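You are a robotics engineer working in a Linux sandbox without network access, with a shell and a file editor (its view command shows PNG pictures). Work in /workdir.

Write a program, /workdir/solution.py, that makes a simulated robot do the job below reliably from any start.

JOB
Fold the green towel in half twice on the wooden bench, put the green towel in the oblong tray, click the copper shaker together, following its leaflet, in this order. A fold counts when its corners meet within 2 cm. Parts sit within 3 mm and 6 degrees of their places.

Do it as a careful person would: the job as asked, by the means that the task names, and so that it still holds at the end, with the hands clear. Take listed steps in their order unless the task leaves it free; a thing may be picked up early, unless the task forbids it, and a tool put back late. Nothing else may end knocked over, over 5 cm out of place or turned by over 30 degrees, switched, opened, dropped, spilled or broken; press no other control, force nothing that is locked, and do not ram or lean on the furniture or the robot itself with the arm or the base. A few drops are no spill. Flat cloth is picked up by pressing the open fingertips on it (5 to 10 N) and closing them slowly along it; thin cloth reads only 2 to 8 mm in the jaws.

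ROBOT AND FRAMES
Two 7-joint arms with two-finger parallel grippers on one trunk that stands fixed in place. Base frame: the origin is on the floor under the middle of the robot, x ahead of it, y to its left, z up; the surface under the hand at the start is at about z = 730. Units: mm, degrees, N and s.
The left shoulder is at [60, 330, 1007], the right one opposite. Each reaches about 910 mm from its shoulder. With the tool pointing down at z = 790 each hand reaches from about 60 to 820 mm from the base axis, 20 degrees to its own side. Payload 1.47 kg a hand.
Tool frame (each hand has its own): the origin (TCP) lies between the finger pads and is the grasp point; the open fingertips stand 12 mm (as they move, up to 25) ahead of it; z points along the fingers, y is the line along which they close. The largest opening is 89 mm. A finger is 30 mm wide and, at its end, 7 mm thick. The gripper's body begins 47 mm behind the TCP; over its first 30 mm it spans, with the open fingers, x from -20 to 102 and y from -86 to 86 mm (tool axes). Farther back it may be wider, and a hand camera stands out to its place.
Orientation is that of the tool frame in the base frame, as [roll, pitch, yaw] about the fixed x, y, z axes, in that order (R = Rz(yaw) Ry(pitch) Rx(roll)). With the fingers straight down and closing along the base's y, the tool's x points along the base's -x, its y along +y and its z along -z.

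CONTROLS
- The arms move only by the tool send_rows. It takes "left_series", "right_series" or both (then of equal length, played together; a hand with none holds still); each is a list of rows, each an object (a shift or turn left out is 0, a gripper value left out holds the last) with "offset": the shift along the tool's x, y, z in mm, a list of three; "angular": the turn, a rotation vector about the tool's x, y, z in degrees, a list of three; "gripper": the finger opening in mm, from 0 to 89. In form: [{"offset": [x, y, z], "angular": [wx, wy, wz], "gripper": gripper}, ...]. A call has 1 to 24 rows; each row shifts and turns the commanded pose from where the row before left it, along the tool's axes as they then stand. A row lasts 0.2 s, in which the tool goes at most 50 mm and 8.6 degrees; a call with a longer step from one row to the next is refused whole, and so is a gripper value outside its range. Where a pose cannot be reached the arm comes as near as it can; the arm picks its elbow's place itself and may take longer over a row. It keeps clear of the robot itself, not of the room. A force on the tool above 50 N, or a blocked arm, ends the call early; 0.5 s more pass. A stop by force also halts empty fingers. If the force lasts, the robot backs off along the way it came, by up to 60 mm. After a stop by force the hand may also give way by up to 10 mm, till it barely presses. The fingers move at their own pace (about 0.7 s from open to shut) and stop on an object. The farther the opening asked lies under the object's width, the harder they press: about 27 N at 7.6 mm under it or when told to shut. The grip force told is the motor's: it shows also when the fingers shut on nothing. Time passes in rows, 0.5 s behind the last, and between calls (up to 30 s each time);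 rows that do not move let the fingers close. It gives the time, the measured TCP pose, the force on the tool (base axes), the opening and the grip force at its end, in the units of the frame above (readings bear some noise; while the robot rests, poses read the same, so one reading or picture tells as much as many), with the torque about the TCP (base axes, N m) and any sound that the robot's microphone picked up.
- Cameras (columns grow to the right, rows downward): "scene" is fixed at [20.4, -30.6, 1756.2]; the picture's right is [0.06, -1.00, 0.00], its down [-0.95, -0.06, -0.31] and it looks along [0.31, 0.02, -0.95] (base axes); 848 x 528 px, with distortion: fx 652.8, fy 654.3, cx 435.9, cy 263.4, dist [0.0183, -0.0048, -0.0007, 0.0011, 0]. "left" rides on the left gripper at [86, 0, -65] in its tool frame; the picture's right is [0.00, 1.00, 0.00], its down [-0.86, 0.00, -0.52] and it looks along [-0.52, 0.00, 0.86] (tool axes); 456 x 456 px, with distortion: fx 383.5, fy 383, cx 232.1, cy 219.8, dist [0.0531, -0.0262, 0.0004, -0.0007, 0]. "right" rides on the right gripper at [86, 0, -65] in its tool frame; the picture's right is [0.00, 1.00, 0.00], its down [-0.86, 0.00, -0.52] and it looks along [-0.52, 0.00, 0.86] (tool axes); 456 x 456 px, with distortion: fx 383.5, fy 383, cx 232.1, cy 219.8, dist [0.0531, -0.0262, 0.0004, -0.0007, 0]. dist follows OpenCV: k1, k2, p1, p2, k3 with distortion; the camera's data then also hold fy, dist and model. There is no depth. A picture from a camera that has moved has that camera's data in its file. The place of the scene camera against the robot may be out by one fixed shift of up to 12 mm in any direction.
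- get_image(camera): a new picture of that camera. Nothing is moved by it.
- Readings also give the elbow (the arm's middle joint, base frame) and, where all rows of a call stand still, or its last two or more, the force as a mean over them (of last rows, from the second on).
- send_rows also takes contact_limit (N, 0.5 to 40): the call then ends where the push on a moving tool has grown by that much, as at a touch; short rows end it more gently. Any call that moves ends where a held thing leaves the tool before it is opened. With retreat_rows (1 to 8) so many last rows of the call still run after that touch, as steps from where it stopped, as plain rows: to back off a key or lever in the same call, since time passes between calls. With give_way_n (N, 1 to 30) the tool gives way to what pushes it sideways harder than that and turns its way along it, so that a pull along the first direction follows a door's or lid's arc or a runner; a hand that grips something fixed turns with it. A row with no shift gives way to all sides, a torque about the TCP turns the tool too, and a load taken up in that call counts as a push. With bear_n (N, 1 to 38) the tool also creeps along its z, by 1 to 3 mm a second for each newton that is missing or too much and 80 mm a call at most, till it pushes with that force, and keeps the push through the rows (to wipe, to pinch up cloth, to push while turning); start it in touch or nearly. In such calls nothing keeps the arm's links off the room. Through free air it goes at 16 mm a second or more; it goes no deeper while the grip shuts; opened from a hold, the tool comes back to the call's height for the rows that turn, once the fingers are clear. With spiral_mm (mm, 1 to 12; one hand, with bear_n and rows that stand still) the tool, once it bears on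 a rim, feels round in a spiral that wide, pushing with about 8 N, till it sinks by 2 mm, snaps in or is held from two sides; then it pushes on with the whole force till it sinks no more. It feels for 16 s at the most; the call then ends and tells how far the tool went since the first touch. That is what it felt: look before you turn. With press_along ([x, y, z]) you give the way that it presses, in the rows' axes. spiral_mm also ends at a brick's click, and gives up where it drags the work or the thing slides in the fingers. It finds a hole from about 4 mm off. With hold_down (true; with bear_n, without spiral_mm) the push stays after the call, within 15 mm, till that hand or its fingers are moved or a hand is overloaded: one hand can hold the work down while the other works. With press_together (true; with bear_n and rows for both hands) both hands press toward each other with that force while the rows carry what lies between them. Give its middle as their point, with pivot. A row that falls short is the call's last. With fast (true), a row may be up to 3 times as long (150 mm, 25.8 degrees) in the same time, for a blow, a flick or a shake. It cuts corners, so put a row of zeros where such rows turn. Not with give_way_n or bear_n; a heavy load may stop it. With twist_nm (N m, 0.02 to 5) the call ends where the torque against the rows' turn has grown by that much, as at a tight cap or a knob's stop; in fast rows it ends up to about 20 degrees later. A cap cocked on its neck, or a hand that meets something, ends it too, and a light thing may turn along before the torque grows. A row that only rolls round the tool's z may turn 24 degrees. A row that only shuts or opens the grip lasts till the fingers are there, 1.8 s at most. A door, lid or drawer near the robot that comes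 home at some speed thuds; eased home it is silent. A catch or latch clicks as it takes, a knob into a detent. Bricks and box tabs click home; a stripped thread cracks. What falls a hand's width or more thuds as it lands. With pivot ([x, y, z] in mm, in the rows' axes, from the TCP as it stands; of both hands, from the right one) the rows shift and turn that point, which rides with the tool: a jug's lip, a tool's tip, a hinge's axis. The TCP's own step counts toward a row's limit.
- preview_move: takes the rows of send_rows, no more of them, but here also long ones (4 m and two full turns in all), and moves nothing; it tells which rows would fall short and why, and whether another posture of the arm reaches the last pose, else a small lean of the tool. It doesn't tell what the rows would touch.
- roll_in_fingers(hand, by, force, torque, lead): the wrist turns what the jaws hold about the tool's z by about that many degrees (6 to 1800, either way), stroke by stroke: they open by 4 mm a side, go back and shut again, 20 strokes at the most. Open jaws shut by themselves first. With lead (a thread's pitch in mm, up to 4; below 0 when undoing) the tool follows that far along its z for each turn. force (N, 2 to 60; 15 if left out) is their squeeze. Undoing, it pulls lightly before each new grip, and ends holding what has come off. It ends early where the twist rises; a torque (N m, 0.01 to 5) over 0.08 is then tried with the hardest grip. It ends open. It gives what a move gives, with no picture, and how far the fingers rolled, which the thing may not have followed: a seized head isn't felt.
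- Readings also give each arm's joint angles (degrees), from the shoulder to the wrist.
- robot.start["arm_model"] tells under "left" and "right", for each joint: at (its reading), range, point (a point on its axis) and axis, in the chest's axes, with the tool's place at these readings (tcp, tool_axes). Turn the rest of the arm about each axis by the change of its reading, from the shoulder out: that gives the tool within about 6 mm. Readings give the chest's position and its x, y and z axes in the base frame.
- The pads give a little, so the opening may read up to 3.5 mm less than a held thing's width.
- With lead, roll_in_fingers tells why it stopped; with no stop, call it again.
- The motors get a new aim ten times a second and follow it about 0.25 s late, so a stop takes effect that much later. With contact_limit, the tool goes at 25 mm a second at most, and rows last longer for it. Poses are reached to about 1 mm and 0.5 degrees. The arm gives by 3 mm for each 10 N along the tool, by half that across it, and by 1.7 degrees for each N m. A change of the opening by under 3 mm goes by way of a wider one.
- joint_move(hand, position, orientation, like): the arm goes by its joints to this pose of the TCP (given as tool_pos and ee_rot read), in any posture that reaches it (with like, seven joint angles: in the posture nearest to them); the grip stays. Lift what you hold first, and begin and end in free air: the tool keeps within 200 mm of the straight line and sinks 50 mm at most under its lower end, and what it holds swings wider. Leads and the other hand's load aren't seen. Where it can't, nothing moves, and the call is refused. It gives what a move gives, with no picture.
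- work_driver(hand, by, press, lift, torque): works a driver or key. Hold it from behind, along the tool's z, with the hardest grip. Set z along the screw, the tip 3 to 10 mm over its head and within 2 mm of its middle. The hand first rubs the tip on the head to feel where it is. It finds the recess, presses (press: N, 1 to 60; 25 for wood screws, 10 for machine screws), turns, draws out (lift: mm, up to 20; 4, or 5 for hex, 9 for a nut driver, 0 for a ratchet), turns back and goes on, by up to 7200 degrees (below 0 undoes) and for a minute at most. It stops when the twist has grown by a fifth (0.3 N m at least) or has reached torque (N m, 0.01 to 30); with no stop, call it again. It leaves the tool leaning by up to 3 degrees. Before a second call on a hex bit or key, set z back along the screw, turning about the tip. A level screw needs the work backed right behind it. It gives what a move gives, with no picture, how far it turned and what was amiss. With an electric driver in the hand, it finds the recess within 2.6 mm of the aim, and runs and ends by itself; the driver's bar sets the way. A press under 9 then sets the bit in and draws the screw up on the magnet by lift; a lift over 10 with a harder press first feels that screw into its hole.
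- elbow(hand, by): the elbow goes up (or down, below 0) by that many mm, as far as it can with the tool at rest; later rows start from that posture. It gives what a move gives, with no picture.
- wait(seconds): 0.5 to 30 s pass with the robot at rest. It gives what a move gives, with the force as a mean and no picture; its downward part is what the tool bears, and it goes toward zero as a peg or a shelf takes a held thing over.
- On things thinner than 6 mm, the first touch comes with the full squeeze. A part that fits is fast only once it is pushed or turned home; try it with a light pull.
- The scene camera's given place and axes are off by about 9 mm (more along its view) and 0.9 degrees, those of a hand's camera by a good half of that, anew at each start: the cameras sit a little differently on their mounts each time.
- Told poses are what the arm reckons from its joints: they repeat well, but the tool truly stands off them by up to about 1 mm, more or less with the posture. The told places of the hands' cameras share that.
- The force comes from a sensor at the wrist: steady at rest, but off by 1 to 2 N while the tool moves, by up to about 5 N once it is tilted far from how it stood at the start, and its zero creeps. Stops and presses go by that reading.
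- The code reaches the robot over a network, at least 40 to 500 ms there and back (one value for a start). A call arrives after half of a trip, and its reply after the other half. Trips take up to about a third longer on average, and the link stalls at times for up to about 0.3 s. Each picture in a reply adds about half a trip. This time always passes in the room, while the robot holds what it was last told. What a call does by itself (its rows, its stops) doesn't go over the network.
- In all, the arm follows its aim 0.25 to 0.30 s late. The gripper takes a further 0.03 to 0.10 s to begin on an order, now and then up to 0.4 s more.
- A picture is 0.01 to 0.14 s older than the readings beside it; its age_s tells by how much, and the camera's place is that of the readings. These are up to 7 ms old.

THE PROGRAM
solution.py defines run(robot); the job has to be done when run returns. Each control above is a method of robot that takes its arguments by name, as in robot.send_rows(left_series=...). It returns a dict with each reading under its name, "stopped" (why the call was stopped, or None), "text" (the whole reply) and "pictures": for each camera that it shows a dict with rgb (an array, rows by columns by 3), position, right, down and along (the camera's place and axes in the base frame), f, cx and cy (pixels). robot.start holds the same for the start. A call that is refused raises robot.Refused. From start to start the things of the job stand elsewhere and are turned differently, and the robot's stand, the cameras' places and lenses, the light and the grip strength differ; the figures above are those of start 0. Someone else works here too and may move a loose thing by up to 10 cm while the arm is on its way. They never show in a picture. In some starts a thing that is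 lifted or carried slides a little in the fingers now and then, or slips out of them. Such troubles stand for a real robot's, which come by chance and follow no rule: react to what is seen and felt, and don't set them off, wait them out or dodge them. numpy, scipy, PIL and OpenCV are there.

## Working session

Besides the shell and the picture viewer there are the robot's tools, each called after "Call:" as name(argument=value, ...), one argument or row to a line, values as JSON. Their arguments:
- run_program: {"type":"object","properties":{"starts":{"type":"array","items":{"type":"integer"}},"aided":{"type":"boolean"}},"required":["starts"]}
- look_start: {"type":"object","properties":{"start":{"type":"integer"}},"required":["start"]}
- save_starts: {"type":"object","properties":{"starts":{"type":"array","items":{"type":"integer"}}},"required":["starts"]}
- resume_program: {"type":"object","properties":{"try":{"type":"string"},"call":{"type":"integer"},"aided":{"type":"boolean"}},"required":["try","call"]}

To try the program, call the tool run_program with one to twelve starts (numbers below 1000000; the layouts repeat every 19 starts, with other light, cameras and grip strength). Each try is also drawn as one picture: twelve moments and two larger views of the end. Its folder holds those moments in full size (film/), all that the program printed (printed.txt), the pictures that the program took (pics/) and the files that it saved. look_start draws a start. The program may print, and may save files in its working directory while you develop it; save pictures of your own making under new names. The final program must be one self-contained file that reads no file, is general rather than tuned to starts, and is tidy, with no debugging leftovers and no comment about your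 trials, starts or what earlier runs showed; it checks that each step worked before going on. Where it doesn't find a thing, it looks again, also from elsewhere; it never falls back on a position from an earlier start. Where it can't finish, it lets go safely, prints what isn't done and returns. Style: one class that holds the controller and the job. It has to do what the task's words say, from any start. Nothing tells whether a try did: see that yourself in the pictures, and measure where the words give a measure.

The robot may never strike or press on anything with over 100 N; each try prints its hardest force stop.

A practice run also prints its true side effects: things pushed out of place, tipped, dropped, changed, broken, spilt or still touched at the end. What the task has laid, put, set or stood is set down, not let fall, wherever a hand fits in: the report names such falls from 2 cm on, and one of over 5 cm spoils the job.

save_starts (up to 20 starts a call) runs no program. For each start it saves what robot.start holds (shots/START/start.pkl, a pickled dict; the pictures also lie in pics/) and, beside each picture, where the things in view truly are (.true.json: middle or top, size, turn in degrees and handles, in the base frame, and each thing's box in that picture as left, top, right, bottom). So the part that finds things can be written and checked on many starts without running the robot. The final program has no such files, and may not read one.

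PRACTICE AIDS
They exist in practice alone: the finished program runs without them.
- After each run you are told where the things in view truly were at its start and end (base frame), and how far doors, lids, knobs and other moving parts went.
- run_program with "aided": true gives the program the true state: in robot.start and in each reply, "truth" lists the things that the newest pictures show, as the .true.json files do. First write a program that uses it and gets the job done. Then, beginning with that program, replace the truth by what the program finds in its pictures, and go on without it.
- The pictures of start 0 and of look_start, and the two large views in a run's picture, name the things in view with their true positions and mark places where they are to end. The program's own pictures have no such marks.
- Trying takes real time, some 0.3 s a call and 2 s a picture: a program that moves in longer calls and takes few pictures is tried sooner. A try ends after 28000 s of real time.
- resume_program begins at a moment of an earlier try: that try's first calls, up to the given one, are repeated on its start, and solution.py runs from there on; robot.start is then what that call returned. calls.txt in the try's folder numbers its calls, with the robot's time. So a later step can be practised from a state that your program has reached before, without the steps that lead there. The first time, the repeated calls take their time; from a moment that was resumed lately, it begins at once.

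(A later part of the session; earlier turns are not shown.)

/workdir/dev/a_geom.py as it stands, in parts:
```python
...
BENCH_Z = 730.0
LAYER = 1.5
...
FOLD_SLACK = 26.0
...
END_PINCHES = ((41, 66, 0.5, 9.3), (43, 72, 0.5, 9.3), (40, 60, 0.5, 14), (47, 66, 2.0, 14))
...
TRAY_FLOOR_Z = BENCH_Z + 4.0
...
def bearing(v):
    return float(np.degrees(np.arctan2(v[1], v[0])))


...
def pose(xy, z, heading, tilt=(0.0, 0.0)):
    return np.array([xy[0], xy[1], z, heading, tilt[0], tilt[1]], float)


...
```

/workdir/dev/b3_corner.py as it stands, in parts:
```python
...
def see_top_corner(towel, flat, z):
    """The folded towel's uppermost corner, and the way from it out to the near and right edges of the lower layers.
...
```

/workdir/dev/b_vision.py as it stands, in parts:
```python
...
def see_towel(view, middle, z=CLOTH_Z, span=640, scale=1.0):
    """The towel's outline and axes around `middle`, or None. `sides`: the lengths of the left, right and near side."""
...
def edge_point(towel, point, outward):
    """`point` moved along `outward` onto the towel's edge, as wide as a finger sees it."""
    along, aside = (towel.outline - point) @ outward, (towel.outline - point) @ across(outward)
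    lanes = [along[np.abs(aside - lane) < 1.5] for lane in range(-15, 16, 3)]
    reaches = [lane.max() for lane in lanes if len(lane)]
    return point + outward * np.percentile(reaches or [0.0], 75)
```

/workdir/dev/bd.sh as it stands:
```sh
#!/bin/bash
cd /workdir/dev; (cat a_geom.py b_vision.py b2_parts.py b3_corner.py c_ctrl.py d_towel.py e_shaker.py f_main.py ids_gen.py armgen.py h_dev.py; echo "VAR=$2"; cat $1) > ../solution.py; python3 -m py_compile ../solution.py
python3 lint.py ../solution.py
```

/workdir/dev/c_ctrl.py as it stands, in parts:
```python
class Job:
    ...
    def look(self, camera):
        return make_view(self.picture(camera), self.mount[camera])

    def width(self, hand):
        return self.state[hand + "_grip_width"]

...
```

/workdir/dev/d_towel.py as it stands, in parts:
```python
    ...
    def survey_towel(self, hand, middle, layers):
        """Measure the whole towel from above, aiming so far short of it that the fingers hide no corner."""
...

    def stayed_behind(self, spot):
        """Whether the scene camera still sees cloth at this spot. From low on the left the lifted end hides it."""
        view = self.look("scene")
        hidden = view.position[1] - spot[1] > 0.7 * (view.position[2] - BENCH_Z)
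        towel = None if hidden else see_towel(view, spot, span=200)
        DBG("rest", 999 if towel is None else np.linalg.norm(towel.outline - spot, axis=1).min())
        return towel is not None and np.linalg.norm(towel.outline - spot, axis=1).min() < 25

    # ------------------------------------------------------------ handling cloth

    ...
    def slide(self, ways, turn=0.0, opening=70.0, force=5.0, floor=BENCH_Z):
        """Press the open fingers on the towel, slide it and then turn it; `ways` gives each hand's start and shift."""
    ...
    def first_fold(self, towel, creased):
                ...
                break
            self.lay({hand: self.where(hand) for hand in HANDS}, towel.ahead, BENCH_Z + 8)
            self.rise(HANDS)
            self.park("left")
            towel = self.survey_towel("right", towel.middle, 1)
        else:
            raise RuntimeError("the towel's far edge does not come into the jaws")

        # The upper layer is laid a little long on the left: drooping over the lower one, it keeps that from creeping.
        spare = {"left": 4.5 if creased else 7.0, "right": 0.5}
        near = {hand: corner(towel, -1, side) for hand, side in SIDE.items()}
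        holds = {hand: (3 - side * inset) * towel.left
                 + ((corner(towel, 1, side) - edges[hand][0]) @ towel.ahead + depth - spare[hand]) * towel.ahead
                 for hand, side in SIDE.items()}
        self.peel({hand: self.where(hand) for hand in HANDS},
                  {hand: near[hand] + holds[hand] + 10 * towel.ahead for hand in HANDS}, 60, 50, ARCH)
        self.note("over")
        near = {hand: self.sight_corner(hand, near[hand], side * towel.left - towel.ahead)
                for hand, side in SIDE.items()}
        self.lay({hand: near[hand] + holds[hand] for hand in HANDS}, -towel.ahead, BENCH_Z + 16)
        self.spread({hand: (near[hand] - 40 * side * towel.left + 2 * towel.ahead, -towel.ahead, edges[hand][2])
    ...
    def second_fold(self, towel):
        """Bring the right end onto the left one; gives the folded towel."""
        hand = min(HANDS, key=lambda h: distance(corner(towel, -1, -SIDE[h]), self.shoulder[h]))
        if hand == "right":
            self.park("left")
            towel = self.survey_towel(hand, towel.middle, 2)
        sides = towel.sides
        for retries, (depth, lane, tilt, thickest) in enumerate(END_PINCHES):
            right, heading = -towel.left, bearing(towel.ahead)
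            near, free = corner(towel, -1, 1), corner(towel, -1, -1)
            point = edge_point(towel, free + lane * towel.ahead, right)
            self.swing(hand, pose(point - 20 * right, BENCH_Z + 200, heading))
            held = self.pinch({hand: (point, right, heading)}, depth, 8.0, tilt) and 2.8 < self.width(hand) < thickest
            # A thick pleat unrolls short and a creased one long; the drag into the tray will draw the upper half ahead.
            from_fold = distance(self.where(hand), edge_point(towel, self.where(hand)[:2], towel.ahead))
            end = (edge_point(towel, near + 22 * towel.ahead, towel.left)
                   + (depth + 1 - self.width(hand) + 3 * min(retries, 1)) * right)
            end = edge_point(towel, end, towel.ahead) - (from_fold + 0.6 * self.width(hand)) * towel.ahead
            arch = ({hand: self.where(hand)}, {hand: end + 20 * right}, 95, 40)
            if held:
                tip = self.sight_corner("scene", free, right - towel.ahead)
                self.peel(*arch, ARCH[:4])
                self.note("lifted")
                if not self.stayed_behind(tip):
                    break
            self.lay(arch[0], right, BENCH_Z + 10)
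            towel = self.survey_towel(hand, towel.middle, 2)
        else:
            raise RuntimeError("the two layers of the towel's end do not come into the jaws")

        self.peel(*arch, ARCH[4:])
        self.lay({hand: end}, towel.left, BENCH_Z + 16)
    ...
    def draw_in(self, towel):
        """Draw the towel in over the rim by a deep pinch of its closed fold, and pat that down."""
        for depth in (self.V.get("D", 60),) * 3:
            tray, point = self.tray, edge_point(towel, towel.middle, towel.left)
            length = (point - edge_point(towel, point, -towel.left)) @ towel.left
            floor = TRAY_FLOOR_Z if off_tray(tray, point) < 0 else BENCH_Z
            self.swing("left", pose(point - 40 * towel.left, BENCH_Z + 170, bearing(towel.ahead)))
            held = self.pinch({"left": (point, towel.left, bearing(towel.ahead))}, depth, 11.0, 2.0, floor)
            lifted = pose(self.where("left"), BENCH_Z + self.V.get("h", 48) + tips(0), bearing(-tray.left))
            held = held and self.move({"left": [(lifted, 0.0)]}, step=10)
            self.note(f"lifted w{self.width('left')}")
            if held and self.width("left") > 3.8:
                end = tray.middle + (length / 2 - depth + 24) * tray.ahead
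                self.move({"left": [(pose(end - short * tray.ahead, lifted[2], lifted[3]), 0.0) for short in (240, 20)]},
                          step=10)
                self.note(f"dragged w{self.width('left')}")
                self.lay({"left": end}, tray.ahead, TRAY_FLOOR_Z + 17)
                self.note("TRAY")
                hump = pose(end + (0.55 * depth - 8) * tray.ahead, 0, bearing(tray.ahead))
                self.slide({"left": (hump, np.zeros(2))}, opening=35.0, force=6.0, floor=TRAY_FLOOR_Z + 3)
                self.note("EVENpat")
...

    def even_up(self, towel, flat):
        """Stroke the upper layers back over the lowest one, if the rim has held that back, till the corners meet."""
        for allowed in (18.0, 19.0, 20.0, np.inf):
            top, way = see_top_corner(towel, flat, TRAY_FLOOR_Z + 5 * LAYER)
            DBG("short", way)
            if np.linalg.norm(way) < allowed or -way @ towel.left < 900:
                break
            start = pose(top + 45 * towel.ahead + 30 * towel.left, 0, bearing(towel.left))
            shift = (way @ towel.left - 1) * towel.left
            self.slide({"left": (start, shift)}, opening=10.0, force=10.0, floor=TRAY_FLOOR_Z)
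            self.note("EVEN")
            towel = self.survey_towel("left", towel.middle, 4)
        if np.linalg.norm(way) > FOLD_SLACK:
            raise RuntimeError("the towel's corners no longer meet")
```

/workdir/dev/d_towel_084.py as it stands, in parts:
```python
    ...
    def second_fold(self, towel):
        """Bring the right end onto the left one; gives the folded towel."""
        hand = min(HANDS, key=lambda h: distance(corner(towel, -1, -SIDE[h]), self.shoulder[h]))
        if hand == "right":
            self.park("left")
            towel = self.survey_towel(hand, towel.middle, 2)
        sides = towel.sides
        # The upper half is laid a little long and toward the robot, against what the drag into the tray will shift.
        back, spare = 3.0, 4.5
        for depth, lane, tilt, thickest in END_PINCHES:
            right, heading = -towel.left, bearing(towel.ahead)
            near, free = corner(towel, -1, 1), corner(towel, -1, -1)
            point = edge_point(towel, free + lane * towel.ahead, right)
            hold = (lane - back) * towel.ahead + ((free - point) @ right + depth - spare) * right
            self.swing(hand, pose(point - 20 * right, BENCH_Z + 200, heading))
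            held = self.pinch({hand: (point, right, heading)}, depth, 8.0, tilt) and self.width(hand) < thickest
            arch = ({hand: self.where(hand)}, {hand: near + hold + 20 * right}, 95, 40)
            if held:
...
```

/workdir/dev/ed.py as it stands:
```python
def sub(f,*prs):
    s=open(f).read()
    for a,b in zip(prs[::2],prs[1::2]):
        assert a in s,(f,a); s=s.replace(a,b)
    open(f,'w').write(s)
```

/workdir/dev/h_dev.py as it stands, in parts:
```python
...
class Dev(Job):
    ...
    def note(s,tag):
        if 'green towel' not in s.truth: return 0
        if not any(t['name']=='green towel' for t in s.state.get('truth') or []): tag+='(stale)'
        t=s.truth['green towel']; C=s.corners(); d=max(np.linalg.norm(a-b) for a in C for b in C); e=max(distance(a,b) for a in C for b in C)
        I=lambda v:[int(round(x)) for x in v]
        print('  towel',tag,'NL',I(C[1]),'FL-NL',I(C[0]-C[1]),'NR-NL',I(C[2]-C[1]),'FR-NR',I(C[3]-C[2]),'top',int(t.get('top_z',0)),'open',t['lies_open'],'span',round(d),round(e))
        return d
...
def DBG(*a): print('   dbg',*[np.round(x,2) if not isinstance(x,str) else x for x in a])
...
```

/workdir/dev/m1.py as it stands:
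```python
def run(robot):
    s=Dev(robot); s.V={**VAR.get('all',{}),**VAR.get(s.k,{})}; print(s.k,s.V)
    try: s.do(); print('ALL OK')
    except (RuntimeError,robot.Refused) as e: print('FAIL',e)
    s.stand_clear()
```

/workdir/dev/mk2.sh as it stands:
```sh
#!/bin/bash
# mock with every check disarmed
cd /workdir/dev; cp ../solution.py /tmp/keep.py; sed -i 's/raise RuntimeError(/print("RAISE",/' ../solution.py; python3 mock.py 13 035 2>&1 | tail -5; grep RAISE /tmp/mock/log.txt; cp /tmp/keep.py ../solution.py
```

```bash
cd /workdir/dev; python3 - <<'E'
from ed import sub
s=open('d_towel.py').read()
a=s.index('    def stayed_behind'); b=s.index('    # ------------------------------------------------------------ handling cloth')
s=s[:a]+'''    def stayed_behind(self, spots):
        """Whether the scene camera still sees cloth at these spots. From low on the left the lifted end hides them."""
        view = self.look("scene")
        hidden = view.position[1] - spots[0][1] > 0.7 * (view.position[2] - BENCH_Z)
        towel = None if hidden else see_towel(view, np.mean(spots, axis=0), span=240)
        DBG("rest", 999 if towel is None else cKDTree(towel.outline).query(spots)[0])
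        return towel is not None and cKDTree(towel.outline).query(spots)[0].min() < 25

'''+s[b:]
a=s.index('    def even_up')
s=s[:a]+'''    def even_up(self, towel, flat):
        """Stroke the upper layers back over the lower ones, if the rim has held those back, till the corners meet."""
        for allowed in (self.V.get("ev", 17.0), 18.0, 20.0, np.inf):
            top, way = see_top_corner(towel, flat, TRAY_FLOOR_Z + 5 * LAYER)
            short = -way @ towel.ahead
            DBG("short", way)
            if np.linalg.norm(way) < allowed or short < 7:
                break
            start = pose(top + 50 * towel.ahead + 45 * towel.left, 0, bearing(towel.left))
            self.slide({"left": (start, -short * towel.ahead)}, opening=10.0, force=8.0, floor=TRAY_FLOOR_Z)
            self.note("EVEN")
            towel = self.survey_towel("left", towel.middle, 4)
        if np.linalg.norm(way) > FOLD_SLACK:
            raise RuntimeError("the towel's corners no longer meet")
'''
open('d_towel.py','w').write(s)
sub('d_towel.py','self.stayed_behind(tip)','self.stayed_behind([tip, tip + 60 * towel.ahead])',
'''        # The upper layer is laid a little long on the left: drooping over the lower one, it keeps that from creeping.
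        spare = {"left": 4.5 if creased else 7.0, "right": 0.5}
''','',
' + depth - spare[hand]) * towel.ahead',' + depth + 0.5 * (1 - side)) * towel.ahead',
"# A thick pleat unrolls short and a creased one long; the drag into the tray will draw the upper half ahead.","# A thick pleat unrolls short.",
'''            end = (edge_point(towel, near + 22 * towel.ahead, towel.left)
                   + (depth + 1 - self.width(hand) + 3 * min(retries, 1)) * right)
''','''            end = edge_point(towel, near + 22 * towel.ahead, towel.left) + (depth - 5 - self.width(hand) / 2) * right
''',
'(from_fold + 0.6 * self.width(hand))','(from_fold + 0.6 * self.width(hand) - 5)',
'for retries, (depth, lane, tilt, thickest) in enumerate(END_PINCHES):','for depth, lane, tilt, thickest in END_PINCHES:',
'(length / 2 - depth + 24)','(length / 2 - depth + 12)','self.V.get("D", 60)','self.V.get("D", 56)')
E
./bd.sh m1.py "{'all':dict(shaker=0,ev=8)}"; ./mk2.sh
```

```text
mock calls 194
RAISE the towel does not turn toward the tray
RAISE the tray does not turn
RAISE the towel's corners no longer meet
```

Call:
run_program(
  starts=[164,166,142,143,29,107,102,1,17,13,8,11],
  aided=true,
)

```text
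start 164: the program ran to its end; ended at 336 s after 174 calls; force stops 0; side effects: none; picture: runs/130_start164/film.png
truly, at the start (base frame, mm): green towel middle [628.0, -33.0, 731.0], its own corners [[782.0, 183.0, 731.0], [483.0, 182.0, 731.0], [481.0, -240.0, 731.0], [780.0, -237.0, 737.0]], 100% lying open; wooden bench top [699.0, -301.0, 730.0], turned 90.0 degrees; tray top [627.0, 312.0, 734.0], turned -92.0 degrees; shaker boot middle [593.0, -331.0, 739.0], turned -48.0 degrees; shaker tin middle [471.0, -272.0, 774.0], turned -22.0 degrees; strainer middle [492.0, -374.0, 737.0], turned 16.0 degrees; shaker dome middle [708.0, -354.0, 751.0], turned 151.0 degrees; shaker cap middle [629.0, -422.0, 739.0], turned -102.0 degrees; blue box inner wall middle [578.0, -501.0, 731.0], turned to 0.0 degrees (shut 90.0, open 0.0); blue box right front ear middle [462.0, -554.0, 731.0], turned to -0.0 degrees (shut 90.0, open 0.0); blue box wall top middle [578.0, -528.0, 731.0], turned to -0.0 degrees (shut 90.0, open 0.0); blue box front wall middle [578.0, -556.0, 731.0], turned to -0.0 degrees (shut 90.0, open 0.0); blue box left front ear middle [694.0, -554.0, 731.0], turned to -0.0 degrees (shut 90.0, open 0.0); blue box right side middle [462.0, -666.0, 731.0], turned to 0.0 degrees (shut 90.0, open 0.0); blue box middle [578.0, -666.0, 731.0], turned 180.0 degrees; brandy middle [762.0, -480.0, 739.0], turned -90.0 degrees
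truly, at the end (base frame, mm): green towel middle [632.0, 314.0, 740.0], its own corners [[531.0, 245.0, 737.0], [528.0, 250.0, 735.0], [530.0, 249.0, 746.0], [527.0, 249.0, 739.0]], 26% lying open; wooden bench top [699.0, -301.0, 730.0], turned 90.0 degrees; tray top [623.0, 312.0, 734.0], turned -93.0 degrees; shaker boot middle [593.0, -331.0, 739.0], turned -48.0 degrees; shaker tin middle [471.0, -272.0, 774.0], turned -22.0 degrees; strainer middle [492.0, -374.0, 737.0], turned 16.0 degrees; shaker dome middle [708.0, -354.0, 751.0], turned 151.0 degrees; shaker cap middle [629.0, -422.0, 739.0], turned -102.0 degrees; ring handle middle [555.0, 530.0, 760.0], turned 90.0 degrees; blue box inner wall middle [578.0, -501.0, 731.0], turned to 0.0 degrees (shut 90.0, open 0.0)
truly, parts that move: blue box inner wall turns from 90 (shut) to 0 (open) degrees: 0 at the start, 0 to 0 on the way, 0 at the end; blue box right front ear turns from 90 (shut) to 0 (open) degrees: -0 at the start, -0 to -0 on the way, -0 at the end; blue box wall top turns from 90 (shut) to 0 (open) degrees: -0 at the start, -0 to -0 on the way, -0 at the end; blue box front wall turns from 90 (shut) to 0 (open) degrees: -0 at the start, -0 to -0 on the way, -0 at the end; blue box left front ear turns from 90 (shut) to 0 (open) degrees: -0 at the start, -0 to -0 on the way, -0 at the end; blue box right side turns from 90 (shut) to 0 (open) degrees: 0 at the start, 0 to 0 on the way, 0 at the end; blue box left side turns from 90 (shut) to 0 (open) degrees: 0 at the start, 0 to 0 on the way, 0 at the end

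start 166: the program ran to its end; ended at 389 s after 167 calls; force stops 0; side effects: none; picture: runs/130_start166/film.png
truly, at the start (base frame, mm): green towel middle [457.0, 92.0, 731.0], its own corners [[616.0, 305.0, 731.0], [316.0, 311.0, 731.0], [305.0, -112.0, 731.0], [604.0, -117.0, 732.0]], 100% lying open; wooden bench top [549.0, -201.0, 730.0], turned 90.0 degrees; tray top [491.0, 415.0, 734.0], turned -89.0 degrees; shaker boot middle [418.0, -222.0, 739.0], turned -20.0 degrees; shaker tin middle [519.0, -294.0, 774.0], turned 166.0 degrees; strainer middle [425.0, -321.0, 737.0], turned 69.0 degrees; shaker dome middle [523.0, -195.0, 751.0], turned -98.0 degrees; shaker cap middle [303.0, -345.0, 739.0], turned -48.0 degrees; blue box inner wall middle [428.0, -401.0, 731.0], turned to 0.0 degrees (shut 90.0, open 0.0); blue box wall top middle [428.0, -428.0, 731.0], turned to -0.0 degrees (shut 90.0, open 0.0); blue box front wall middle [428.0, -455.0, 731.0], turned to -0.0 degrees (shut 90.0, open 0.0); brandy middle [612.0, -380.0, 739.0], turned -90.0 degrees; blue box left front ear middle [544.0, -454.0, 731.0], turned to -0.0 degrees (shut 90.0, open 0.0); blue box right front ear middle [313.0, -454.0, 731.0], turned to -0.0 degrees (shut 90.0, open 0.0); curacao middle [612.0, -485.0, 739.0], turned -90.0 degrees; shaker leaflet middle [721.0, -86.0, 863.0], turned -90.0 degrees
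truly, at the end (base frame, mm): green towel middle [487.0, 427.0, 739.0], its own corners [[374.0, 372.0, 736.0], [373.0, 373.0, 735.0], [381.0, 372.0, 741.0], [378.0, 371.0, 738.0]], 26% lying open; wooden bench top [549.0, -201.0, 730.0], turned 90.0 degrees; tray top [494.0, 421.0, 734.0], turned -90.0 degrees; shaker boot middle [418.0, -222.0, 739.0], turned -20.0 degrees; shaker tin middle [519.0, -294.0, 774.0], turned 166.0 degrees; strainer middle [425.0, -321.0, 737.0], turned 69.0 degrees; shaker dome middle [523.0, -195.0, 751.0], turned -98.0 degrees; shaker cap middle [303.0, -345.0, 739.0], turned -48.0 degrees; blue box right front ear middle [313.0, -454.0, 731.0], turned to -0.0 degrees (shut 90.0, open 0.0); blue box right side middle [313.0, -566.0, 731.0], turned to 0.0 degrees (shut 90.0, open 0.0); blue box front wall middle [428.0, -455.0, 731.0], turned to -0.0 degrees (shut 90.0, open 0.0); blue box wall top middle [428.0, -428.0, 731.0], turned to -0.0 degrees (shut 90.0, open 0.0); blue box inner wall middle [428.0, -401.0, 731.0], turned to 0.0 degrees (shut 90.0, open 0.0); ring handle middle [405.0, 630.0, 760.0], turned 90.0 degrees; blue box middle [428.0, -566.0, 731.0], turned -180.0 degrees; oblong tray middle [494.0, 421.0, 740.0], turned -90.0 degrees
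truly, parts that move: blue box inner wall turns from 90 (shut) to 0 (open) degrees: 0 at the start, 0 to 0 on the way, 0 at the end; blue box wall top turns from 90 (shut) to 0 (open) degrees: -0 at the start, -0 to -0 on the way, -0 at the end; blue box front wall turns from 90 (shut) to 0 (open) degrees: -0 at the start, -0 to -0 on the way, -0 at the end; blue box left front ear turns from 90 (shut) to 0 (open) degrees: -0 at the start, -0 to -0 on the way, -0 at the end; blue box right front ear turns from 90 (shut) to 0 (open) degrees: -0 at the start, -0 to -0 on the way, -0 at the end; blue box right side turns from 90 (shut) to 0 (open) degrees: 0 at the start, 0 to 0 on the way, 0 at the end; blue box right back ear turns from 90 (shut) to 0 (open) degrees: 0 at the start, 0 to 0 on the way, 0 at the end; blue box back wall turns from 90 (shut) to 0 (open) degrees: -0 at the start, -0 to -0 on the way, -0 at the end

start 142: the program ran to its end; ended at 307 s after 156 calls; force stops 0; side effects: none; picture: runs/130_start142/film.png
truly, at the start (base frame, mm): green towel middle [534.0, 84.0, 731.0], its own corners [[697.0, 295.0, 731.0], [397.0, 305.0, 731.0], [378.0, -117.0, 731.0], [678.0, -127.0, 732.0]], 100% lying open; wooden bench top [649.0, -201.0, 730.0], turned 90.0 degrees; tray top [559.0, 409.0, 734.0], turned -90.0 degrees; shaker boot middle [574.0, -214.0, 739.0], turned 88.0 degrees; shaker tin middle [545.0, -310.0, 774.0], turned -145.0 degrees; strainer middle [430.0, -239.0, 737.0], turned 93.0 degrees; shaker dome middle [692.0, -240.0, 751.0], turned 143.0 degrees; shaker cap middle [414.0, -318.0, 739.0], turned 138.0 degrees; blue box inner wall middle [528.0, -401.0, 731.0], turned to 0.0 degrees (shut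 90.0, open 0.0); blue box right front ear middle [413.0, -454.0, 731.0], turned to -0.0 degrees (shut 90.0, open 0.0); blue box wall top middle [528.0, -428.0, 731.0], turned to -0.0 degrees (shut 90.0, open 0.0); blue box front wall middle [528.0, -455.0, 731.0], turned to -0.0 degrees (shut 90.0, open 0.0)
truly, at the end (base frame, mm): green towel middle [568.0, 406.0, 739.0], its own corners [[473.0, 330.0, 737.0], [472.0, 331.0, 735.0], [469.0, 334.0, 741.0], [468.0, 335.0, 738.0]], 25% lying open; wooden bench top [649.0, -201.0, 730.0], turned 90.0 degrees; tray top [561.0, 407.0, 734.0], turned -90.0 degrees; shaker boot middle [574.0, -214.0, 739.0], turned 88.0 degrees; shaker tin middle [545.0, -310.0, 774.0], turned -145.0 degrees; strainer middle [430.0, -239.0, 737.0], turned 93.0 degrees; shaker dome middle [692.0, -240.0, 751.0], turned 143.0 degrees; shaker cap middle [414.0, -318.0, 739.0], turned 138.0 degrees; blue box right front ear middle [413.0, -454.0, 731.0], turned to -0.0 degrees (shut 90.0, open 0.0); blue box right side middle [413.0, -566.0, 731.0], turned to 0.0 degrees (shut 90.0, open 0.0); blue box front wall middle [528.0, -455.0, 731.0], turned to -0.0 degrees (shut 90.0, open 0.0); blue box wall top middle [528.0, -428.0, 731.0], turned to -0.0 degrees (shut 90.0, open 0.0); ring handle middle [505.0, 630.0, 760.0], turned 90.0 degrees; blue box right back ear middle [413.0, -676.0, 731.0], turned to 0.0 degrees (shut 90.0, open 0.0); blue box inner wall middle [528.0, -401.0, 731.0], turned to 0.0 degrees (shut 90.0, open 0.0); blue box middle [528.0, -566.0, 731.0], turned -180.0 degrees
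truly, parts that move: blue box inner wall turns from 90 (shut) to 0 (open) degrees: 0 at the start, 0 to 0 on the way, 0 at the end; blue box right front ear turns from 90 (shut) to 0 (open) degrees: -0 at the start, -0 to -0 on the way, -0 at the end; blue box wall top turns from 90 (shut) to 0 (open) degrees: -0 at the start, -0 to -0 on the way, -0 at the end; blue box front wall turns from 90 (shut) to 0 (open) degrees: -0 at the start, -0 to -0 on the way, -0 at the end; blue box right side turns from 90 (shut) to 0 (open) degrees: 0 at the start, 0 to 0 on the way, 0 at the end; blue box right back ear turns from 90 (shut) to 0 (open) degrees: 0 at the start, 0 to 0 on the way, 0 at the end; blue box back wall turns from 90 (shut) to 0 (open) degrees: -0 at the start, -0 to -0 on the way, -0 at the end; blue box left front ear turns from 90 (shut) to 0 (open) degrees: -0 at the start, -0 to -0 on the way, -0 at the end

start 143: the program ran to its end; ended at 375 s after 192 calls; force stops 0; side effects: none; picture: runs/130_start143/film.png
truly, at the start (base frame, mm): green towel middle [451.0, 96.0, 731.0], its own corners [[603.0, 313.0, 731.0], [307.0, 310.0, 734.0], [302.0, -111.0, 731.0], [602.0, -110.0, 732.0]], 100% lying open; wooden bench top [549.0, -201.0, 730.0], turned 90.0 degrees; tray top [432.0, 408.0, 734.0], turned -91.0 degrees; shaker boot middle [479.0, -192.0, 739.0], turned -111.0 degrees; shaker tin middle [436.0, -315.0, 774.0], turned -77.0 degrees; strainer middle [346.0, -190.0, 737.0], turned 67.0 degrees; shaker dome middle [568.0, -259.0, 751.0], turned -180.0 degrees; shaker cap middle [281.0, -282.0, 739.0], turned -101.0 degrees; blue box inner wall middle [428.0, -401.0, 731.0], turned to 0.0 degrees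 (shut 90.0, open 0.0); blue box wall top middle [428.0, -428.0, 731.0], turned to -0.0 degrees (shut 90.0, open 0.0); blue box front wall middle [428.0, -455.0, 731.0], turned to -0.0 degrees (shut 90.0, open 0.0); brandy middle [612.0, -380.0, 739.0], turned -90.0 degrees; blue box right front ear middle [313.0, -454.0, 731.0], turned to -0.0 degrees (shut 90.0, open 0.0); blue box left front ear middle [544.0, -454.0, 731.0], turned to -0.0 degrees (shut 90.0, open 0.0); shaker leaflet middle [752.0, -120.0, 863.0], turned -90.0 degrees
truly, at the end (base frame, mm): green towel middle [438.0, 429.0, 739.0], its own corners [[339.0, 351.0, 735.0], [336.0, 371.0, 735.0], [339.0, 355.0, 744.0], [335.0, 361.0, 736.0]], 26% lying open; wooden bench top [549.0, -201.0, 730.0], turned 90.0 degrees; tray top [433.0, 429.0, 734.0], turned -92.0 degrees; shaker boot middle [479.0, -192.0, 739.0], turned -111.0 degrees; shaker tin middle [436.0, -315.0, 774.0], turned -77.0 degrees; strainer middle [346.0, -190.0, 737.0], turned 67.0 degrees; shaker dome middle [568.0, -259.0, 751.0], turned -180.0 degrees; shaker cap middle [281.0, -282.0, 739.0], turned -101.0 degrees; blue box right front ear middle [313.0, -454.0, 731.0], turned to -0.0 degrees (shut 90.0, open 0.0); blue box right side middle [313.0, -566.0, 731.0], turned to 0.0 degrees (shut 90.0, open 0.0); blue box front wall middle [428.0, -455.0, 731.0], turned to -0.0 degrees (shut 90.0, open 0.0); oblong tray middle [433.0, 429.0, 740.0], turned -92.0 degrees; blue box wall top middle [428.0, -428.0, 731.0], turned to -0.0 degrees (shut 90.0, open 0.0); blue box inner wall middle [428.0, -401.0, 731.0], turned to 0.0 degrees (shut 90.0, open 0.0); ring handle middle [405.0, 630.0, 760.0], turned 90.0 degrees;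 blue box middle [428.0, -566.0, 731.0], turned -180.0 degrees
truly, parts that move: blue box inner wall turns from 90 (shut) to 0 (open) degrees: 0 at the start, 0 to 0 on the way, 0 at the end; blue box wall top turns from 90 (shut) to 0 (open) degrees: -0 at the start, -0 to -0 on the way, -0 at the end; blue box front wall turns from 90 (shut) to 0 (open) degrees: -0 at the start, -0 to -0 on the way, -0 at the end; blue box right front ear turns from 90 (shut) to 0 (open) degrees: -0 at the start, -0 to -0 on the way, -0 at the end; blue box left front ear turns from 90 (shut) to 0 (open) degrees: -0 at the start, -0 to -0 on the way, -0 at the end; blue box right side turns from 90 (shut) to 0 (open) degrees: 0 at the start, 0 to 0 on the way, 0 at the end; blue box right back ear turns from 90 (shut) to 0 (open) degrees: 0 at the start, 0 to 0 on the way, 0 at the end; blue box back wall turns from 90 (shut) to 0 (open) degrees: -0 at the start, -0 to -0 on the way, -0 at the end

start 29: the program ran to its end; ended at 425 s after 193 calls; force stops 0; side effects: none; picture: runs/130_start29/film.png
truly, at the start (base frame, mm): green towel middle [451.0, 96.0, 731.0], its own corners [[603.0, 313.0, 731.0], [307.0, 310.0, 734.0], [302.0, -111.0, 731.0], [602.0, -110.0, 732.0]], 100% lying open; wooden bench top [549.0, -201.0, 730.0], turned 90.0 degrees; tray top [432.0, 408.0, 734.0], turned -91.0 degrees; shaker boot middle [479.0, -192.0, 739.0], turned -111.0 degrees; shaker tin middle [436.0, -315.0, 774.0], turned -77.0 degrees; strainer middle [346.0, -190.0, 737.0], turned 67.0 degrees; shaker dome middle [568.0, -259.0, 751.0], turned -180.0 degrees; shaker cap middle [281.0, -282.0, 739.0], turned -101.0 degrees; blue box inner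 wall middle [428.0, -401.0, 731.0], turned to 0.0 degrees (shut 90.0, open 0.0); blue box wall top middle [428.0, -428.0, 731.0], turned to -0.0 degrees (shut 90.0, open 0.0); blue box left front ear middle [544.0, -454.0, 731.0], turned to -0.0 degrees (shut 90.0, open 0.0); blue box front wall middle [428.0, -455.0, 731.0], turned to -0.0 degrees (shut 90.0, open 0.0); brandy middle [612.0, -380.0, 739.0], turned -90.0 degrees; curacao middle [612.0, -485.0, 739.0], turned -90.0 degrees; blue box right front ear middle [313.0, -454.0, 731.0], turned to -0.0 degrees (shut 90.0, open 0.0); blue box left side middle [544.0, -566.0, 731.0], turned to 0.0 degrees (shut 90.0, open 0.0)
truly, at the end (base frame, mm): green towel middle [443.0, 426.0, 739.0], its own corners [[356.0, 340.0, 735.0], [353.0, 355.0, 735.0], [357.0, 343.0, 747.0], [371.0, 389.0, 738.0]], 27% lying open; wooden bench top [549.0, -201.0, 730.0], turned 90.0 degrees; tray top [434.0, 434.0, 734.0], turned -92.0 degrees; shaker boot middle [479.0, -192.0, 739.0], turned -111.0 degrees; shaker tin middle [436.0, -315.0, 774.0], turned -77.0 degrees; strainer middle [346.0, -190.0, 737.0], turned 67.0 degrees; shaker dome middle [568.0, -259.0, 751.0], turned -180.0 degrees; shaker cap middle [281.0, -282.0, 739.0], turned -101.0 degrees; blue box right front ear middle [313.0, -454.0, 731.0], turned to -0.0 degrees (shut 90.0, open 0.0); blue box right side middle [313.0, -566.0, 731.0], turned to 0.0 degrees (shut 90.0, open 0.0); blue box front wall middle [428.0, -455.0, 731.0], turned to -0.0 degrees (shut 90.0, open 0.0); blue box wall top middle [428.0, -428.0, 731.0], turned to -0.0 degrees (shut 90.0, open 0.0); oblong tray middle [434.0, 434.0, 740.0], turned -92.0 degrees; blue box inner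 wall middle [428.0, -401.0, 731.0], turned to 0.0 degrees (shut 90.0, open 0.0); ring handle middle [405.0, 630.0, 760.0], turned 90.0 degrees; blue box middle [428.0, -566.0, 731.0], turned -180.0 degrees
truly, parts that move: blue box inner wall turns from 90 (shut) to 0 (open) degrees: 0 at the start, 0 to 0 on the way, 0 at the end; blue box wall top turns from 90 (shut) to 0 (open) degrees: -0 at the start, -0 to -0 on the way, -0 at the end; blue box left front ear turns from 90 (shut) to 0 (open) degrees: -0 at the start, -0 to -0 on the way, -0 at the end; blue box front wall turns from 90 (shut) to 0 (open) degrees: -0 at the start, -0 to -0 on the way, -0 at the end; blue box right front ear turns from 90 (shut) to 0 (open) degrees: -0 at the start, -0 to -0 on the way, -0 at the end; blue box left side turns from 90 (shut) to 0 (open) degrees: 0 at the start, 0 to 0 on the way, 0 at the end; blue box right side turns from 90 (shut) to 0 (open) degrees: 0 at the start, 0 to 0 on the way, 0 at the end; blue box right back ear turns from 90 (shut) to 0 (open) degrees: 0 at the start, 0 to 0 on the way, 0 at the end

start 107: the program ran to its end; ended at 379 s after 170 calls; force stops 0; side effects: none; picture: runs/130_start107/film.png
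truly, at the start (base frame, mm): green towel middle [628.0, -33.0, 731.0], its own corners [[782.0, 183.0, 731.0], [483.0, 182.0, 731.0], [481.0, -240.0, 731.0], [780.0, -237.0, 737.0]], 100% lying open; wooden bench top [699.0, -301.0, 730.0], turned 90.0 degrees; tray top [627.0, 312.0, 734.0], turned -92.0 degrees; shaker boot middle [593.0, -330.0, 739.0], turned -48.0 degrees; shaker tin middle [471.0, -272.0, 774.0], turned -22.0 degrees; strainer middle [492.0, -374.0, 737.0], turned 16.0 degrees; shaker dome middle [708.0, -354.0, 751.0], turned 151.0 degrees; shaker cap middle [629.0, -421.0, 739.0], turned -102.0 degrees; blue box right front ear middle [463.0, -554.0, 731.0], turned to -0.0 degrees (shut 90.0, open 0.0); blue box inner wall middle [578.0, -501.0, 731.0], turned to 0.0 degrees (shut 90.0, open 0.0); blue box wall top middle [578.0, -528.0, 731.0], turned to -0.0 degrees (shut 90.0, open 0.0); blue box front wall middle [578.0, -555.0, 731.0], turned to -0.0 degrees (shut 90.0, open 0.0); blue box right side middle [463.0, -666.0, 731.0], turned to 0.0 degrees (shut 90.0, open 0.0)
truly, at the end (base frame, mm): green towel middle [622.0, 306.0, 739.0], its own corners [[527.0, 229.0, 736.0], [512.0, 235.0, 735.0], [518.0, 242.0, 743.0], [530.0, 238.0, 738.0]], 26% lying open; wooden bench top [699.0, -301.0, 730.0], turned 90.0 degrees; tray top [625.0, 310.0, 734.0], turned -90.0 degrees; shaker boot middle [593.0, -330.0, 739.0], turned -48.0 degrees; shaker tin middle [471.0, -272.0, 774.0], turned -22.0 degrees; strainer middle [492.0, -374.0, 737.0], turned 16.0 degrees; shaker dome middle [708.0, -354.0, 751.0], turned 151.0 degrees; shaker cap middle [629.0, -421.0, 739.0], turned -102.0 degrees; blue box right front ear middle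 [463.0, -554.0, 731.0], turned to -0.0 degrees (shut 90.0, open 0.0); ring handle middle [555.0, 530.0, 760.0], turned 90.0 degrees; blue box right side middle [463.0, -666.0, 731.0], turned to 0.0 degrees (shut 90.0, open 0.0); blue box inner wall middle [578.0, -501.0, 731.0], turned to 0.0 degrees (shut 90.0, open 0.0); blue box wall top middle [578.0, -528.0, 731.0], turned to -0.0 degrees (shut 90.0, open 0.0); blue box front wall middle [578.0, -555.0, 731.0], turned to -0.0 degrees (shut 90.0, open 0.0)
truly, parts that move: blue box right front ear turns from 90 (shut) to 0 (open) degrees: -0 at the start, -0 to -0 on the way, -0 at the end; blue box inner wall turns from 90 (shut) to 0 (open) degrees: 0 at the start, 0 to 0 on the way, 0 at the end; blue box wall top turns from 90 (shut) to 0 (open) degrees: -0 at the start, -0 to -0 on the way, -0 at the end; blue box front wall turns from 90 (shut) to 0 (open) degrees: -0 at the start, -0 to -0 on the way, -0 at the end; blue box right side turns from 90 (shut) to 0 (open) degrees: 0 at the start, 0 to 0 on the way, 0 at the end; blue box left front ear turns from 90 (shut) to 0 (open) degrees: -0 at the start, -0 to -0 on the way, -0 at the end

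start 102: the program ran to its end; ended at 331 s after 148 calls; force stops 0; side effects: none; picture: runs/130_start102/film.png
truly, at the start (base frame, mm): green towel middle [520.0, 128.0, 731.0], its own corners [[692.0, 332.0, 731.0], [393.0, 355.0, 731.0], [356.0, -66.0, 731.0], [654.0, -89.0, 732.0]], 100% lying open; wooden bench top [599.0, -151.0, 730.0], turned 90.0 degrees; tray top [474.0, 460.0, 734.0], turned -91.0 degrees; shaker boot middle [495.0, -143.0, 739.0], turned -98.0 degrees; shaker tin middle [571.0, -295.0, 774.0], turned -179.0 degrees; strainer middle [394.0, -156.0, 737.0], turned -144.0 degrees; shaker dome middle [632.0, -202.0, 751.0], turned 68.0 degrees; shaker cap middle [486.0, -279.0, 739.0], turned -117.0 degrees; blue box inner wall middle [478.0, -351.0, 731.0], turned to 0.0 degrees (shut 90.0, open 0.0); blue box wall top middle [478.0, -378.0, 731.0], turned to -0.0 degrees (shut 90.0, open 0.0); blue box front wall middle [478.0, -405.0, 731.0], turned to -0.0 degrees (shut 90.0, open 0.0); brandy middle [662.0, -329.0, 739.0], turned -90.0 degrees; blue box left front ear middle [594.0, -404.0, 731.0], turned to -0.0 degrees (shut 90.0, open 0.0); blue box right front ear middle [363.0, -404.0, 731.0], turned to -0.0 degrees (shut 90.0, open 0.0); curacao middle [662.0, -434.0, 739.0], turned -90.0 degrees; blue box middle [478.0, -516.0, 731.0], turned -180.0 degrees
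truly, at the end (base frame, mm): green towel middle [485.0, 457.0, 739.0], its own corners [[383.0, 388.0, 737.0], [384.0, 392.0, 735.0], [383.0, 395.0, 742.0], [379.0, 394.0, 737.0]], 25% lying open; wooden bench top [599.0, -151.0, 730.0], turned 90.0 degrees; tray top [473.0, 457.0, 734.0], turned -91.0 degrees; shaker boot middle [495.0, -143.0, 739.0], turned -98.0 degrees; shaker tin middle [571.0, -295.0, 774.0], turned -179.0 degrees; strainer middle [394.0, -156.0, 737.0], turned -144.0 degrees; shaker dome middle [632.0, -202.0, 751.0], turned 68.0 degrees; shaker cap middle [486.0, -279.0, 739.0], turned -117.0 degrees; blue box right side middle [363.0, -516.0, 731.0], turned to 0.0 degrees (shut 90.0, open 0.0); blue box right front ear middle [363.0, -404.0, 731.0], turned to -0.0 degrees (shut 90.0, open 0.0); blue box right back ear middle [363.0, -626.0, 731.0], turned to 0.0 degrees (shut 90.0, open 0.0); oblong tray middle [473.0, 457.0, 740.0], turned -91.0 degrees; blue box middle [478.0, -516.0, 731.0], turned -180.0 degrees; blue box front wall middle [478.0, -405.0, 731.0], turned to -0.0 degrees (shut 90.0, open 0.0); blue box wall top middle [478.0, -378.0, 731.0], turned to -0.0 degrees (shut 90.0, open 0.0); blue box inner wall middle [478.0, -351.0, 731.0], turned to 0.0 degrees (shut 90.0, open 0.0)
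truly, parts that move: blue box inner wall turns from 90 (shut) to 0 (open) degrees: 0 at the start, 0 to 0 on the way, 0 at the end; blue box wall top turns from 90 (shut) to 0 (open) degrees: -0 at the start, -0 to -0 on the way, -0 at the end; blue box front wall turns from 90 (shut) to 0 (open) degrees: -0 at the start, -0 to -0 on the way, -0 at the end; blue box left front ear turns from 90 (shut) to 0 (open) degrees: -0 at the start, -0 to -0 on the way, -0 at the end; blue box right front ear turns from 90 (shut) to 0 (open) degrees: -0 at the start, -0 to -0 on the way, -0 at the end; blue box right side turns from 90 (shut) to 0 (open) degrees: 0 at the start, 0 to 0 on the way, 0 at the end; blue box right back ear turns from 90 (shut) to 0 (open) degrees: 0 at the start, 0 to 0 on the way, 0 at the end; blue box back wall turns from 90 (shut) to 0 (open) degrees: -0 at the start, -0 to -0 on the way, -0 at the end

start 1: the program ran to its end; ended at 348 s after 167 calls; force stops 0; side effects: none; picture: runs/130_start1/film.png
truly, at the start (base frame, mm): green towel middle [537.0, 39.0, 731.0], its own corners [[690.0, 255.0, 731.0], [390.0, 253.0, 731.0], [390.0, -170.0, 731.0], [690.0, -166.0, 732.0]], 100% lying open; wooden bench top [649.0, -251.0, 730.0], turned 90.0 degrees; tray top [541.0, 354.0, 734.0], turned -89.0 degrees; shaker boot middle [499.0, -354.0, 739.0], turned -81.0 degrees; shaker tin middle [654.0, -279.0, 774.0], turned 81.0 degrees; strainer middle [495.0, -266.0, 737.0], turned -4.0 degrees; shaker dome middle [405.0, -267.0, 751.0], turned -80.0 degrees; shaker cap middle [381.0, -362.0, 739.0], turned -176.0 degrees; blue box inner wall middle [528.0, -451.0, 731.0], turned to 0.0 degrees (shut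 90.0, open 0.0); blue box wall top middle [528.0, -478.0, 731.0], turned to -0.0 degrees (shut 90.0, open 0.0); blue box front wall middle [528.0, -505.0, 731.0], turned to -0.0 degrees (shut 90.0, open 0.0); blue box right front ear middle [413.0, -504.0, 731.0], turned to -0.0 degrees (shut 90.0, open 0.0); brandy middle [712.0, -429.0, 739.0], turned -90.0 degrees; blue box left front ear middle [644.0, -504.0, 731.0], turned to -0.0 degrees (shut 90.0, open 0.0); oblong tray middle [541.0, 354.0, 740.0], turned -89.0 degrees; curacao middle [712.0, -534.0, 739.0], turned -90.0 degrees
truly, at the end (base frame, mm): green towel middle [545.0, 355.0, 739.0], its own corners [[454.0, 277.0, 737.0], [455.0, 279.0, 735.0], [441.0, 285.0, 743.0], [436.0, 286.0, 736.0]], 26% lying open; tray top [540.0, 352.0, 734.0], turned -90.0 degrees; shaker boot middle [499.0, -354.0, 739.0], turned -81.0 degrees; shaker tin middle [654.0, -279.0, 774.0], turned 81.0 degrees; strainer middle [495.0, -266.0, 737.0], turned -4.0 degrees; shaker dome middle [405.0, -267.0, 751.0], turned -80.0 degrees; shaker cap middle [381.0, -362.0, 739.0], turned -176.0 degrees; blue box right front ear middle [413.0, -504.0, 731.0], turned to -0.0 degrees (shut 90.0, open 0.0); blue box right side middle [413.0, -616.0, 731.0], turned to 0.0 degrees (shut 90.0, open 0.0); ring handle middle [505.0, 580.0, 760.0], turned 90.0 degrees; blue box inner wall middle [528.0, -451.0, 731.0], turned to 0.0 degrees (shut 90.0, open 0.0); oblong tray middle [540.0, 352.0, 740.0], turned -90.0 degrees; cover ring middle [505.0, 655.0, 736.0], turned 90.0 degrees; green shot cup middle [590.0, 580.0, 758.0], turned 90.0 degrees
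truly, parts that move: blue box inner wall turns from 90 (shut) to 0 (open) degrees: 0 at the start, 0 to 0 on the way, 0 at the end; blue box wall top turns from 90 (shut) to 0 (open) degrees: -0 at the start, -0 to -0 on the way, -0 at the end; blue box front wall turns from 90 (shut) to 0 (open) degrees: -0 at the start, -0 to -0 on the way, -0 at the end; blue box right front ear turns from 90 (shut) to 0 (open) degrees: -0 at the start, -0 to -0 on the way, -0 at the end; blue box left front ear turns from 90 (shut) to 0 (open) degrees: -0 at the start, -0 to -0 on the way, -0 at the end; blue box right side turns from 90 (shut) to 0 (open) degrees: 0 at the start, 0 to 0 on the way, 0 at the end; blue box left side turns from 90 (shut) to 0 (open) degrees: 0 at the start, 0 to 0 on the way, 0 at the end

start 17: the program ran to its end; ended at 340 s after 175 calls; force stops 0; side effects: none; picture: runs/130_start17/film.png
truly, at the start (base frame, mm): green towel middle [568.0, -44.0, 731.0], its own corners [[721.0, 174.0, 731.0], [421.0, 170.0, 731.0], [422.0, -253.0, 731.0], [722.0, -248.0, 732.0]], 100% lying open; wooden bench top [699.0, -301.0, 730.0], turned 90.0 degrees; tray top [625.0, 328.0, 734.0], turned -89.0 degrees; shaker boot middle [447.0, -424.0, 739.0], turned -21.0 degrees; shaker tin middle [736.0, -310.0, 774.0], turned 73.0 degrees; strainer middle [454.0, -289.0, 737.0], turned -71.0 degrees; shaker dome middle [568.0, -296.0, 751.0], turned -158.0 degrees; shaker cap middle [533.0, -380.0, 739.0], turned 162.0 degrees; blue box right front ear middle [462.0, -554.0, 731.0], turned to -0.0 degrees (shut 90.0, open 0.0); blue box inner wall middle [578.0, -501.0, 731.0], turned to 0.0 degrees (shut 90.0, open 0.0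); blue box wall top middle [578.0, -528.0, 731.0], turned to -0.0 degrees (shut 90.0, open 0.0); blue box front wall middle [578.0, -556.0, 731.0], turned to -0.0 degrees (shut 90.0, open 0.0); oblong tray middle [625.0, 328.0, 740.0], turned -89.0 degrees; blue box right side middle [462.0, -666.0, 731.0], turned to 0.0 degrees (shut 90.0, open 0.0); blue box left front ear middle [694.0, -554.0, 731.0], turned to -0.0 degrees (shut 90.0, open 0.0); blue box middle [578.0, -666.0, 731.0], turned 180.0 degrees
truly, at the end (base frame, mm): green towel middle [629.0, 329.0, 739.0], its own corners [[534.0, 252.0, 737.0], [536.0, 252.0, 735.0], [532.0, 256.0, 741.0], [530.0, 257.0, 738.0]], 26% lying open; wooden bench top [699.0, -301.0, 730.0], turned 90.0 degrees; tray top [624.0, 328.0, 734.0], turned -90.0 degrees; shaker boot middle [447.0, -424.0, 739.0], turned -21.0 degrees; shaker tin middle [736.0, -310.0, 774.0], turned 73.0 degrees; strainer middle [454.0, -289.0, 737.0], turned -71.0 degrees; shaker dome middle [568.0, -296.0, 751.0], turned -158.0 degrees; shaker cap middle [533.0, -380.0, 739.0], turned 162.0 degrees; blue box right front ear middle [462.0, -554.0, 731.0], turned to -0.0 degrees (shut 90.0, open 0.0); ring handle middle [555.0, 530.0, 760.0], turned 90.0 degrees; blue box right side middle [462.0, -666.0, 731.0], turned to 0.0 degrees (shut 90.0, open 0.0); blue box inner wall middle [578.0, -501.0, 731.0], turned to 0.0 degrees (shut 90.0, open 0.0); blue box wall top middle [578.0, -528.0, 731.0], turned to -0.0 degrees (shut 90.0, open 0.0); cover ring middle [555.0, 605.0, 736.0], turned 90.0 degrees; blue box front wall middle [578.0, -556.0, 731.0], turned to -0.0 degrees (shut 90.0, open 0.0)
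truly, parts that move: blue box right front ear turns from 90 (shut) to 0 (open) degrees: -0 at the start, -0 to -0 on the way, -0 at the end; blue box inner wall turns from 90 (shut) to 0 (open) degrees: 0 at the start, 0 to 0 on the way, 0 at the end; blue box wall top turns from 90 (shut) to 0 (open) degrees: -0 at the start, -0 to -0 on the way, -0 at the end; blue box front wall turns from 90 (shut) to 0 (open) degrees: -0 at the start, -0 to -0 on the way, -0 at the end; blue box right side turns from 90 (shut) to 0 (open) degrees: 0 at the start, 0 to 0 on the way, 0 at the end; blue box left front ear turns from 90 (shut) to 0 (open) degrees: -0 at the start, -0 to -0 on the way, -0 at the end

start 13: the program ran to its end; ended at 292 s after 148 calls; force stops 0; side effects: none; picture: runs/130_start13/film.png
truly, at the start (base frame, mm): green towel middle [610.0, -12.0, 731.0], its own corners [[770.0, 201.0, 731.0], [470.0, 207.0, 731.0], [457.0, -215.0, 731.0], [757.0, -221.0, 732.0]], 100% lying open; wooden bench top [699.0, -301.0, 730.0], turned 90.0 degrees; tray top [557.0, 325.0, 734.0], turned -92.0 degrees; shaker boot middle [616.0, -306.0, 739.0], turned -133.0 degrees; shaker tin middle [642.0, -427.0, 774.0], turned -113.0 degrees; strainer middle [518.0, -366.0, 737.0], turned -82.0 degrees; shaker dome middle [738.0, -314.0, 751.0], turned 172.0 degrees; shaker cap middle [448.0, -403.0, 739.0], turned 95.0 degrees; blue box inner wall middle [578.0, -501.0, 731.0], turned to 0.0 degrees (shut 90.0, open 0.0); blue box right front ear middle [463.0, -554.0, 731.0], turned to -0.0 degrees (shut 90.0, open 0.0); blue box wall top middle [578.0, -528.0, 731.0], turned to -0.0 degrees (shut 90.0, open 0.0); blue box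 front wall middle [578.0, -555.0, 731.0], turned to -0.0 degrees (shut 90.0, open 0.0); blue box right side middle [463.0, -666.0, 731.0], turned to 0.0 degrees (shut 90.0, open 0.0)
truly, at the end (base frame, mm): green towel middle [565.0, 324.0, 739.0], its own corners [[471.0, 247.0, 736.0], [474.0, 245.0, 735.0], [472.0, 246.0, 741.0], [467.0, 246.0, 738.0]], 26% lying open; wooden bench top [699.0, -301.0, 730.0], turned 90.0 degrees; tray top [559.0, 325.0, 734.0], turned -91.0 degrees; shaker boot middle [616.0, -306.0, 739.0], turned -133.0 degrees; shaker tin middle [642.0, -427.0, 774.0], turned -113.0 degrees; strainer middle [518.0, -366.0, 737.0], turned -82.0 degrees; shaker dome middle [738.0, -314.0, 751.0], turned 172.0 degrees; shaker cap middle [448.0, -403.0, 739.0], turned 95.0 degrees; blue box right front ear middle [463.0, -554.0, 731.0], turned to -0.0 degrees (shut 90.0, open 0.0); ring handle middle [555.0, 530.0, 760.0], turned 90.0 degrees; blue box right side middle [463.0, -666.0, 731.0], turned to 0.0 degrees (shut 90.0, open 0.0); blue box inner wall middle [578.0, -501.0, 731.0], turned to 0.0 degrees (shut 90.0, open 0.0); blue box wall top middle [578.0, -528.0, 731.0], turned to -0.0 degrees (shut 90.0, open 0.0); cover ring middle [555.0, 605.0, 736.0], turned 90.0 degrees; blue box front wall middle [578.0, -555.0, 731.0], turned to -0.0 degrees (shut 90.0, open 0.0); oblong tray middle [559.0, 325.0, 740.0], turned -91.0 degrees
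truly, parts that move: blue box inner wall turns from 90 (shut) to 0 (open) degrees: 0 at the start, 0 to 0 on the way, 0 at the end; blue box right front ear turns from 90 (shut) to 0 (open) degrees: -0 at the start, -0 to -0 on the way, -0 at the end; blue box wall top turns from 90 (shut) to 0 (open) degrees: -0 at the start, -0 to -0 on the way, -0 at the end; blue box front wall turns from 90 (shut) to 0 (open) degrees: -0 at the start, -0 to -0 on the way, -0 at the end; blue box right side turns from 90 (shut) to 0 (open) degrees: 0 at the start, 0 to 0 on the way, 0 at the end; blue box left front ear turns from 90 (shut) to 0 (open) degrees: -0 at the start, -0 to -0 on the way, -0 at the end

start 8: the program ran to its end; ended at 312 s after 160 calls; force stops 0; side effects: none; picture: runs/130_start8/film.png
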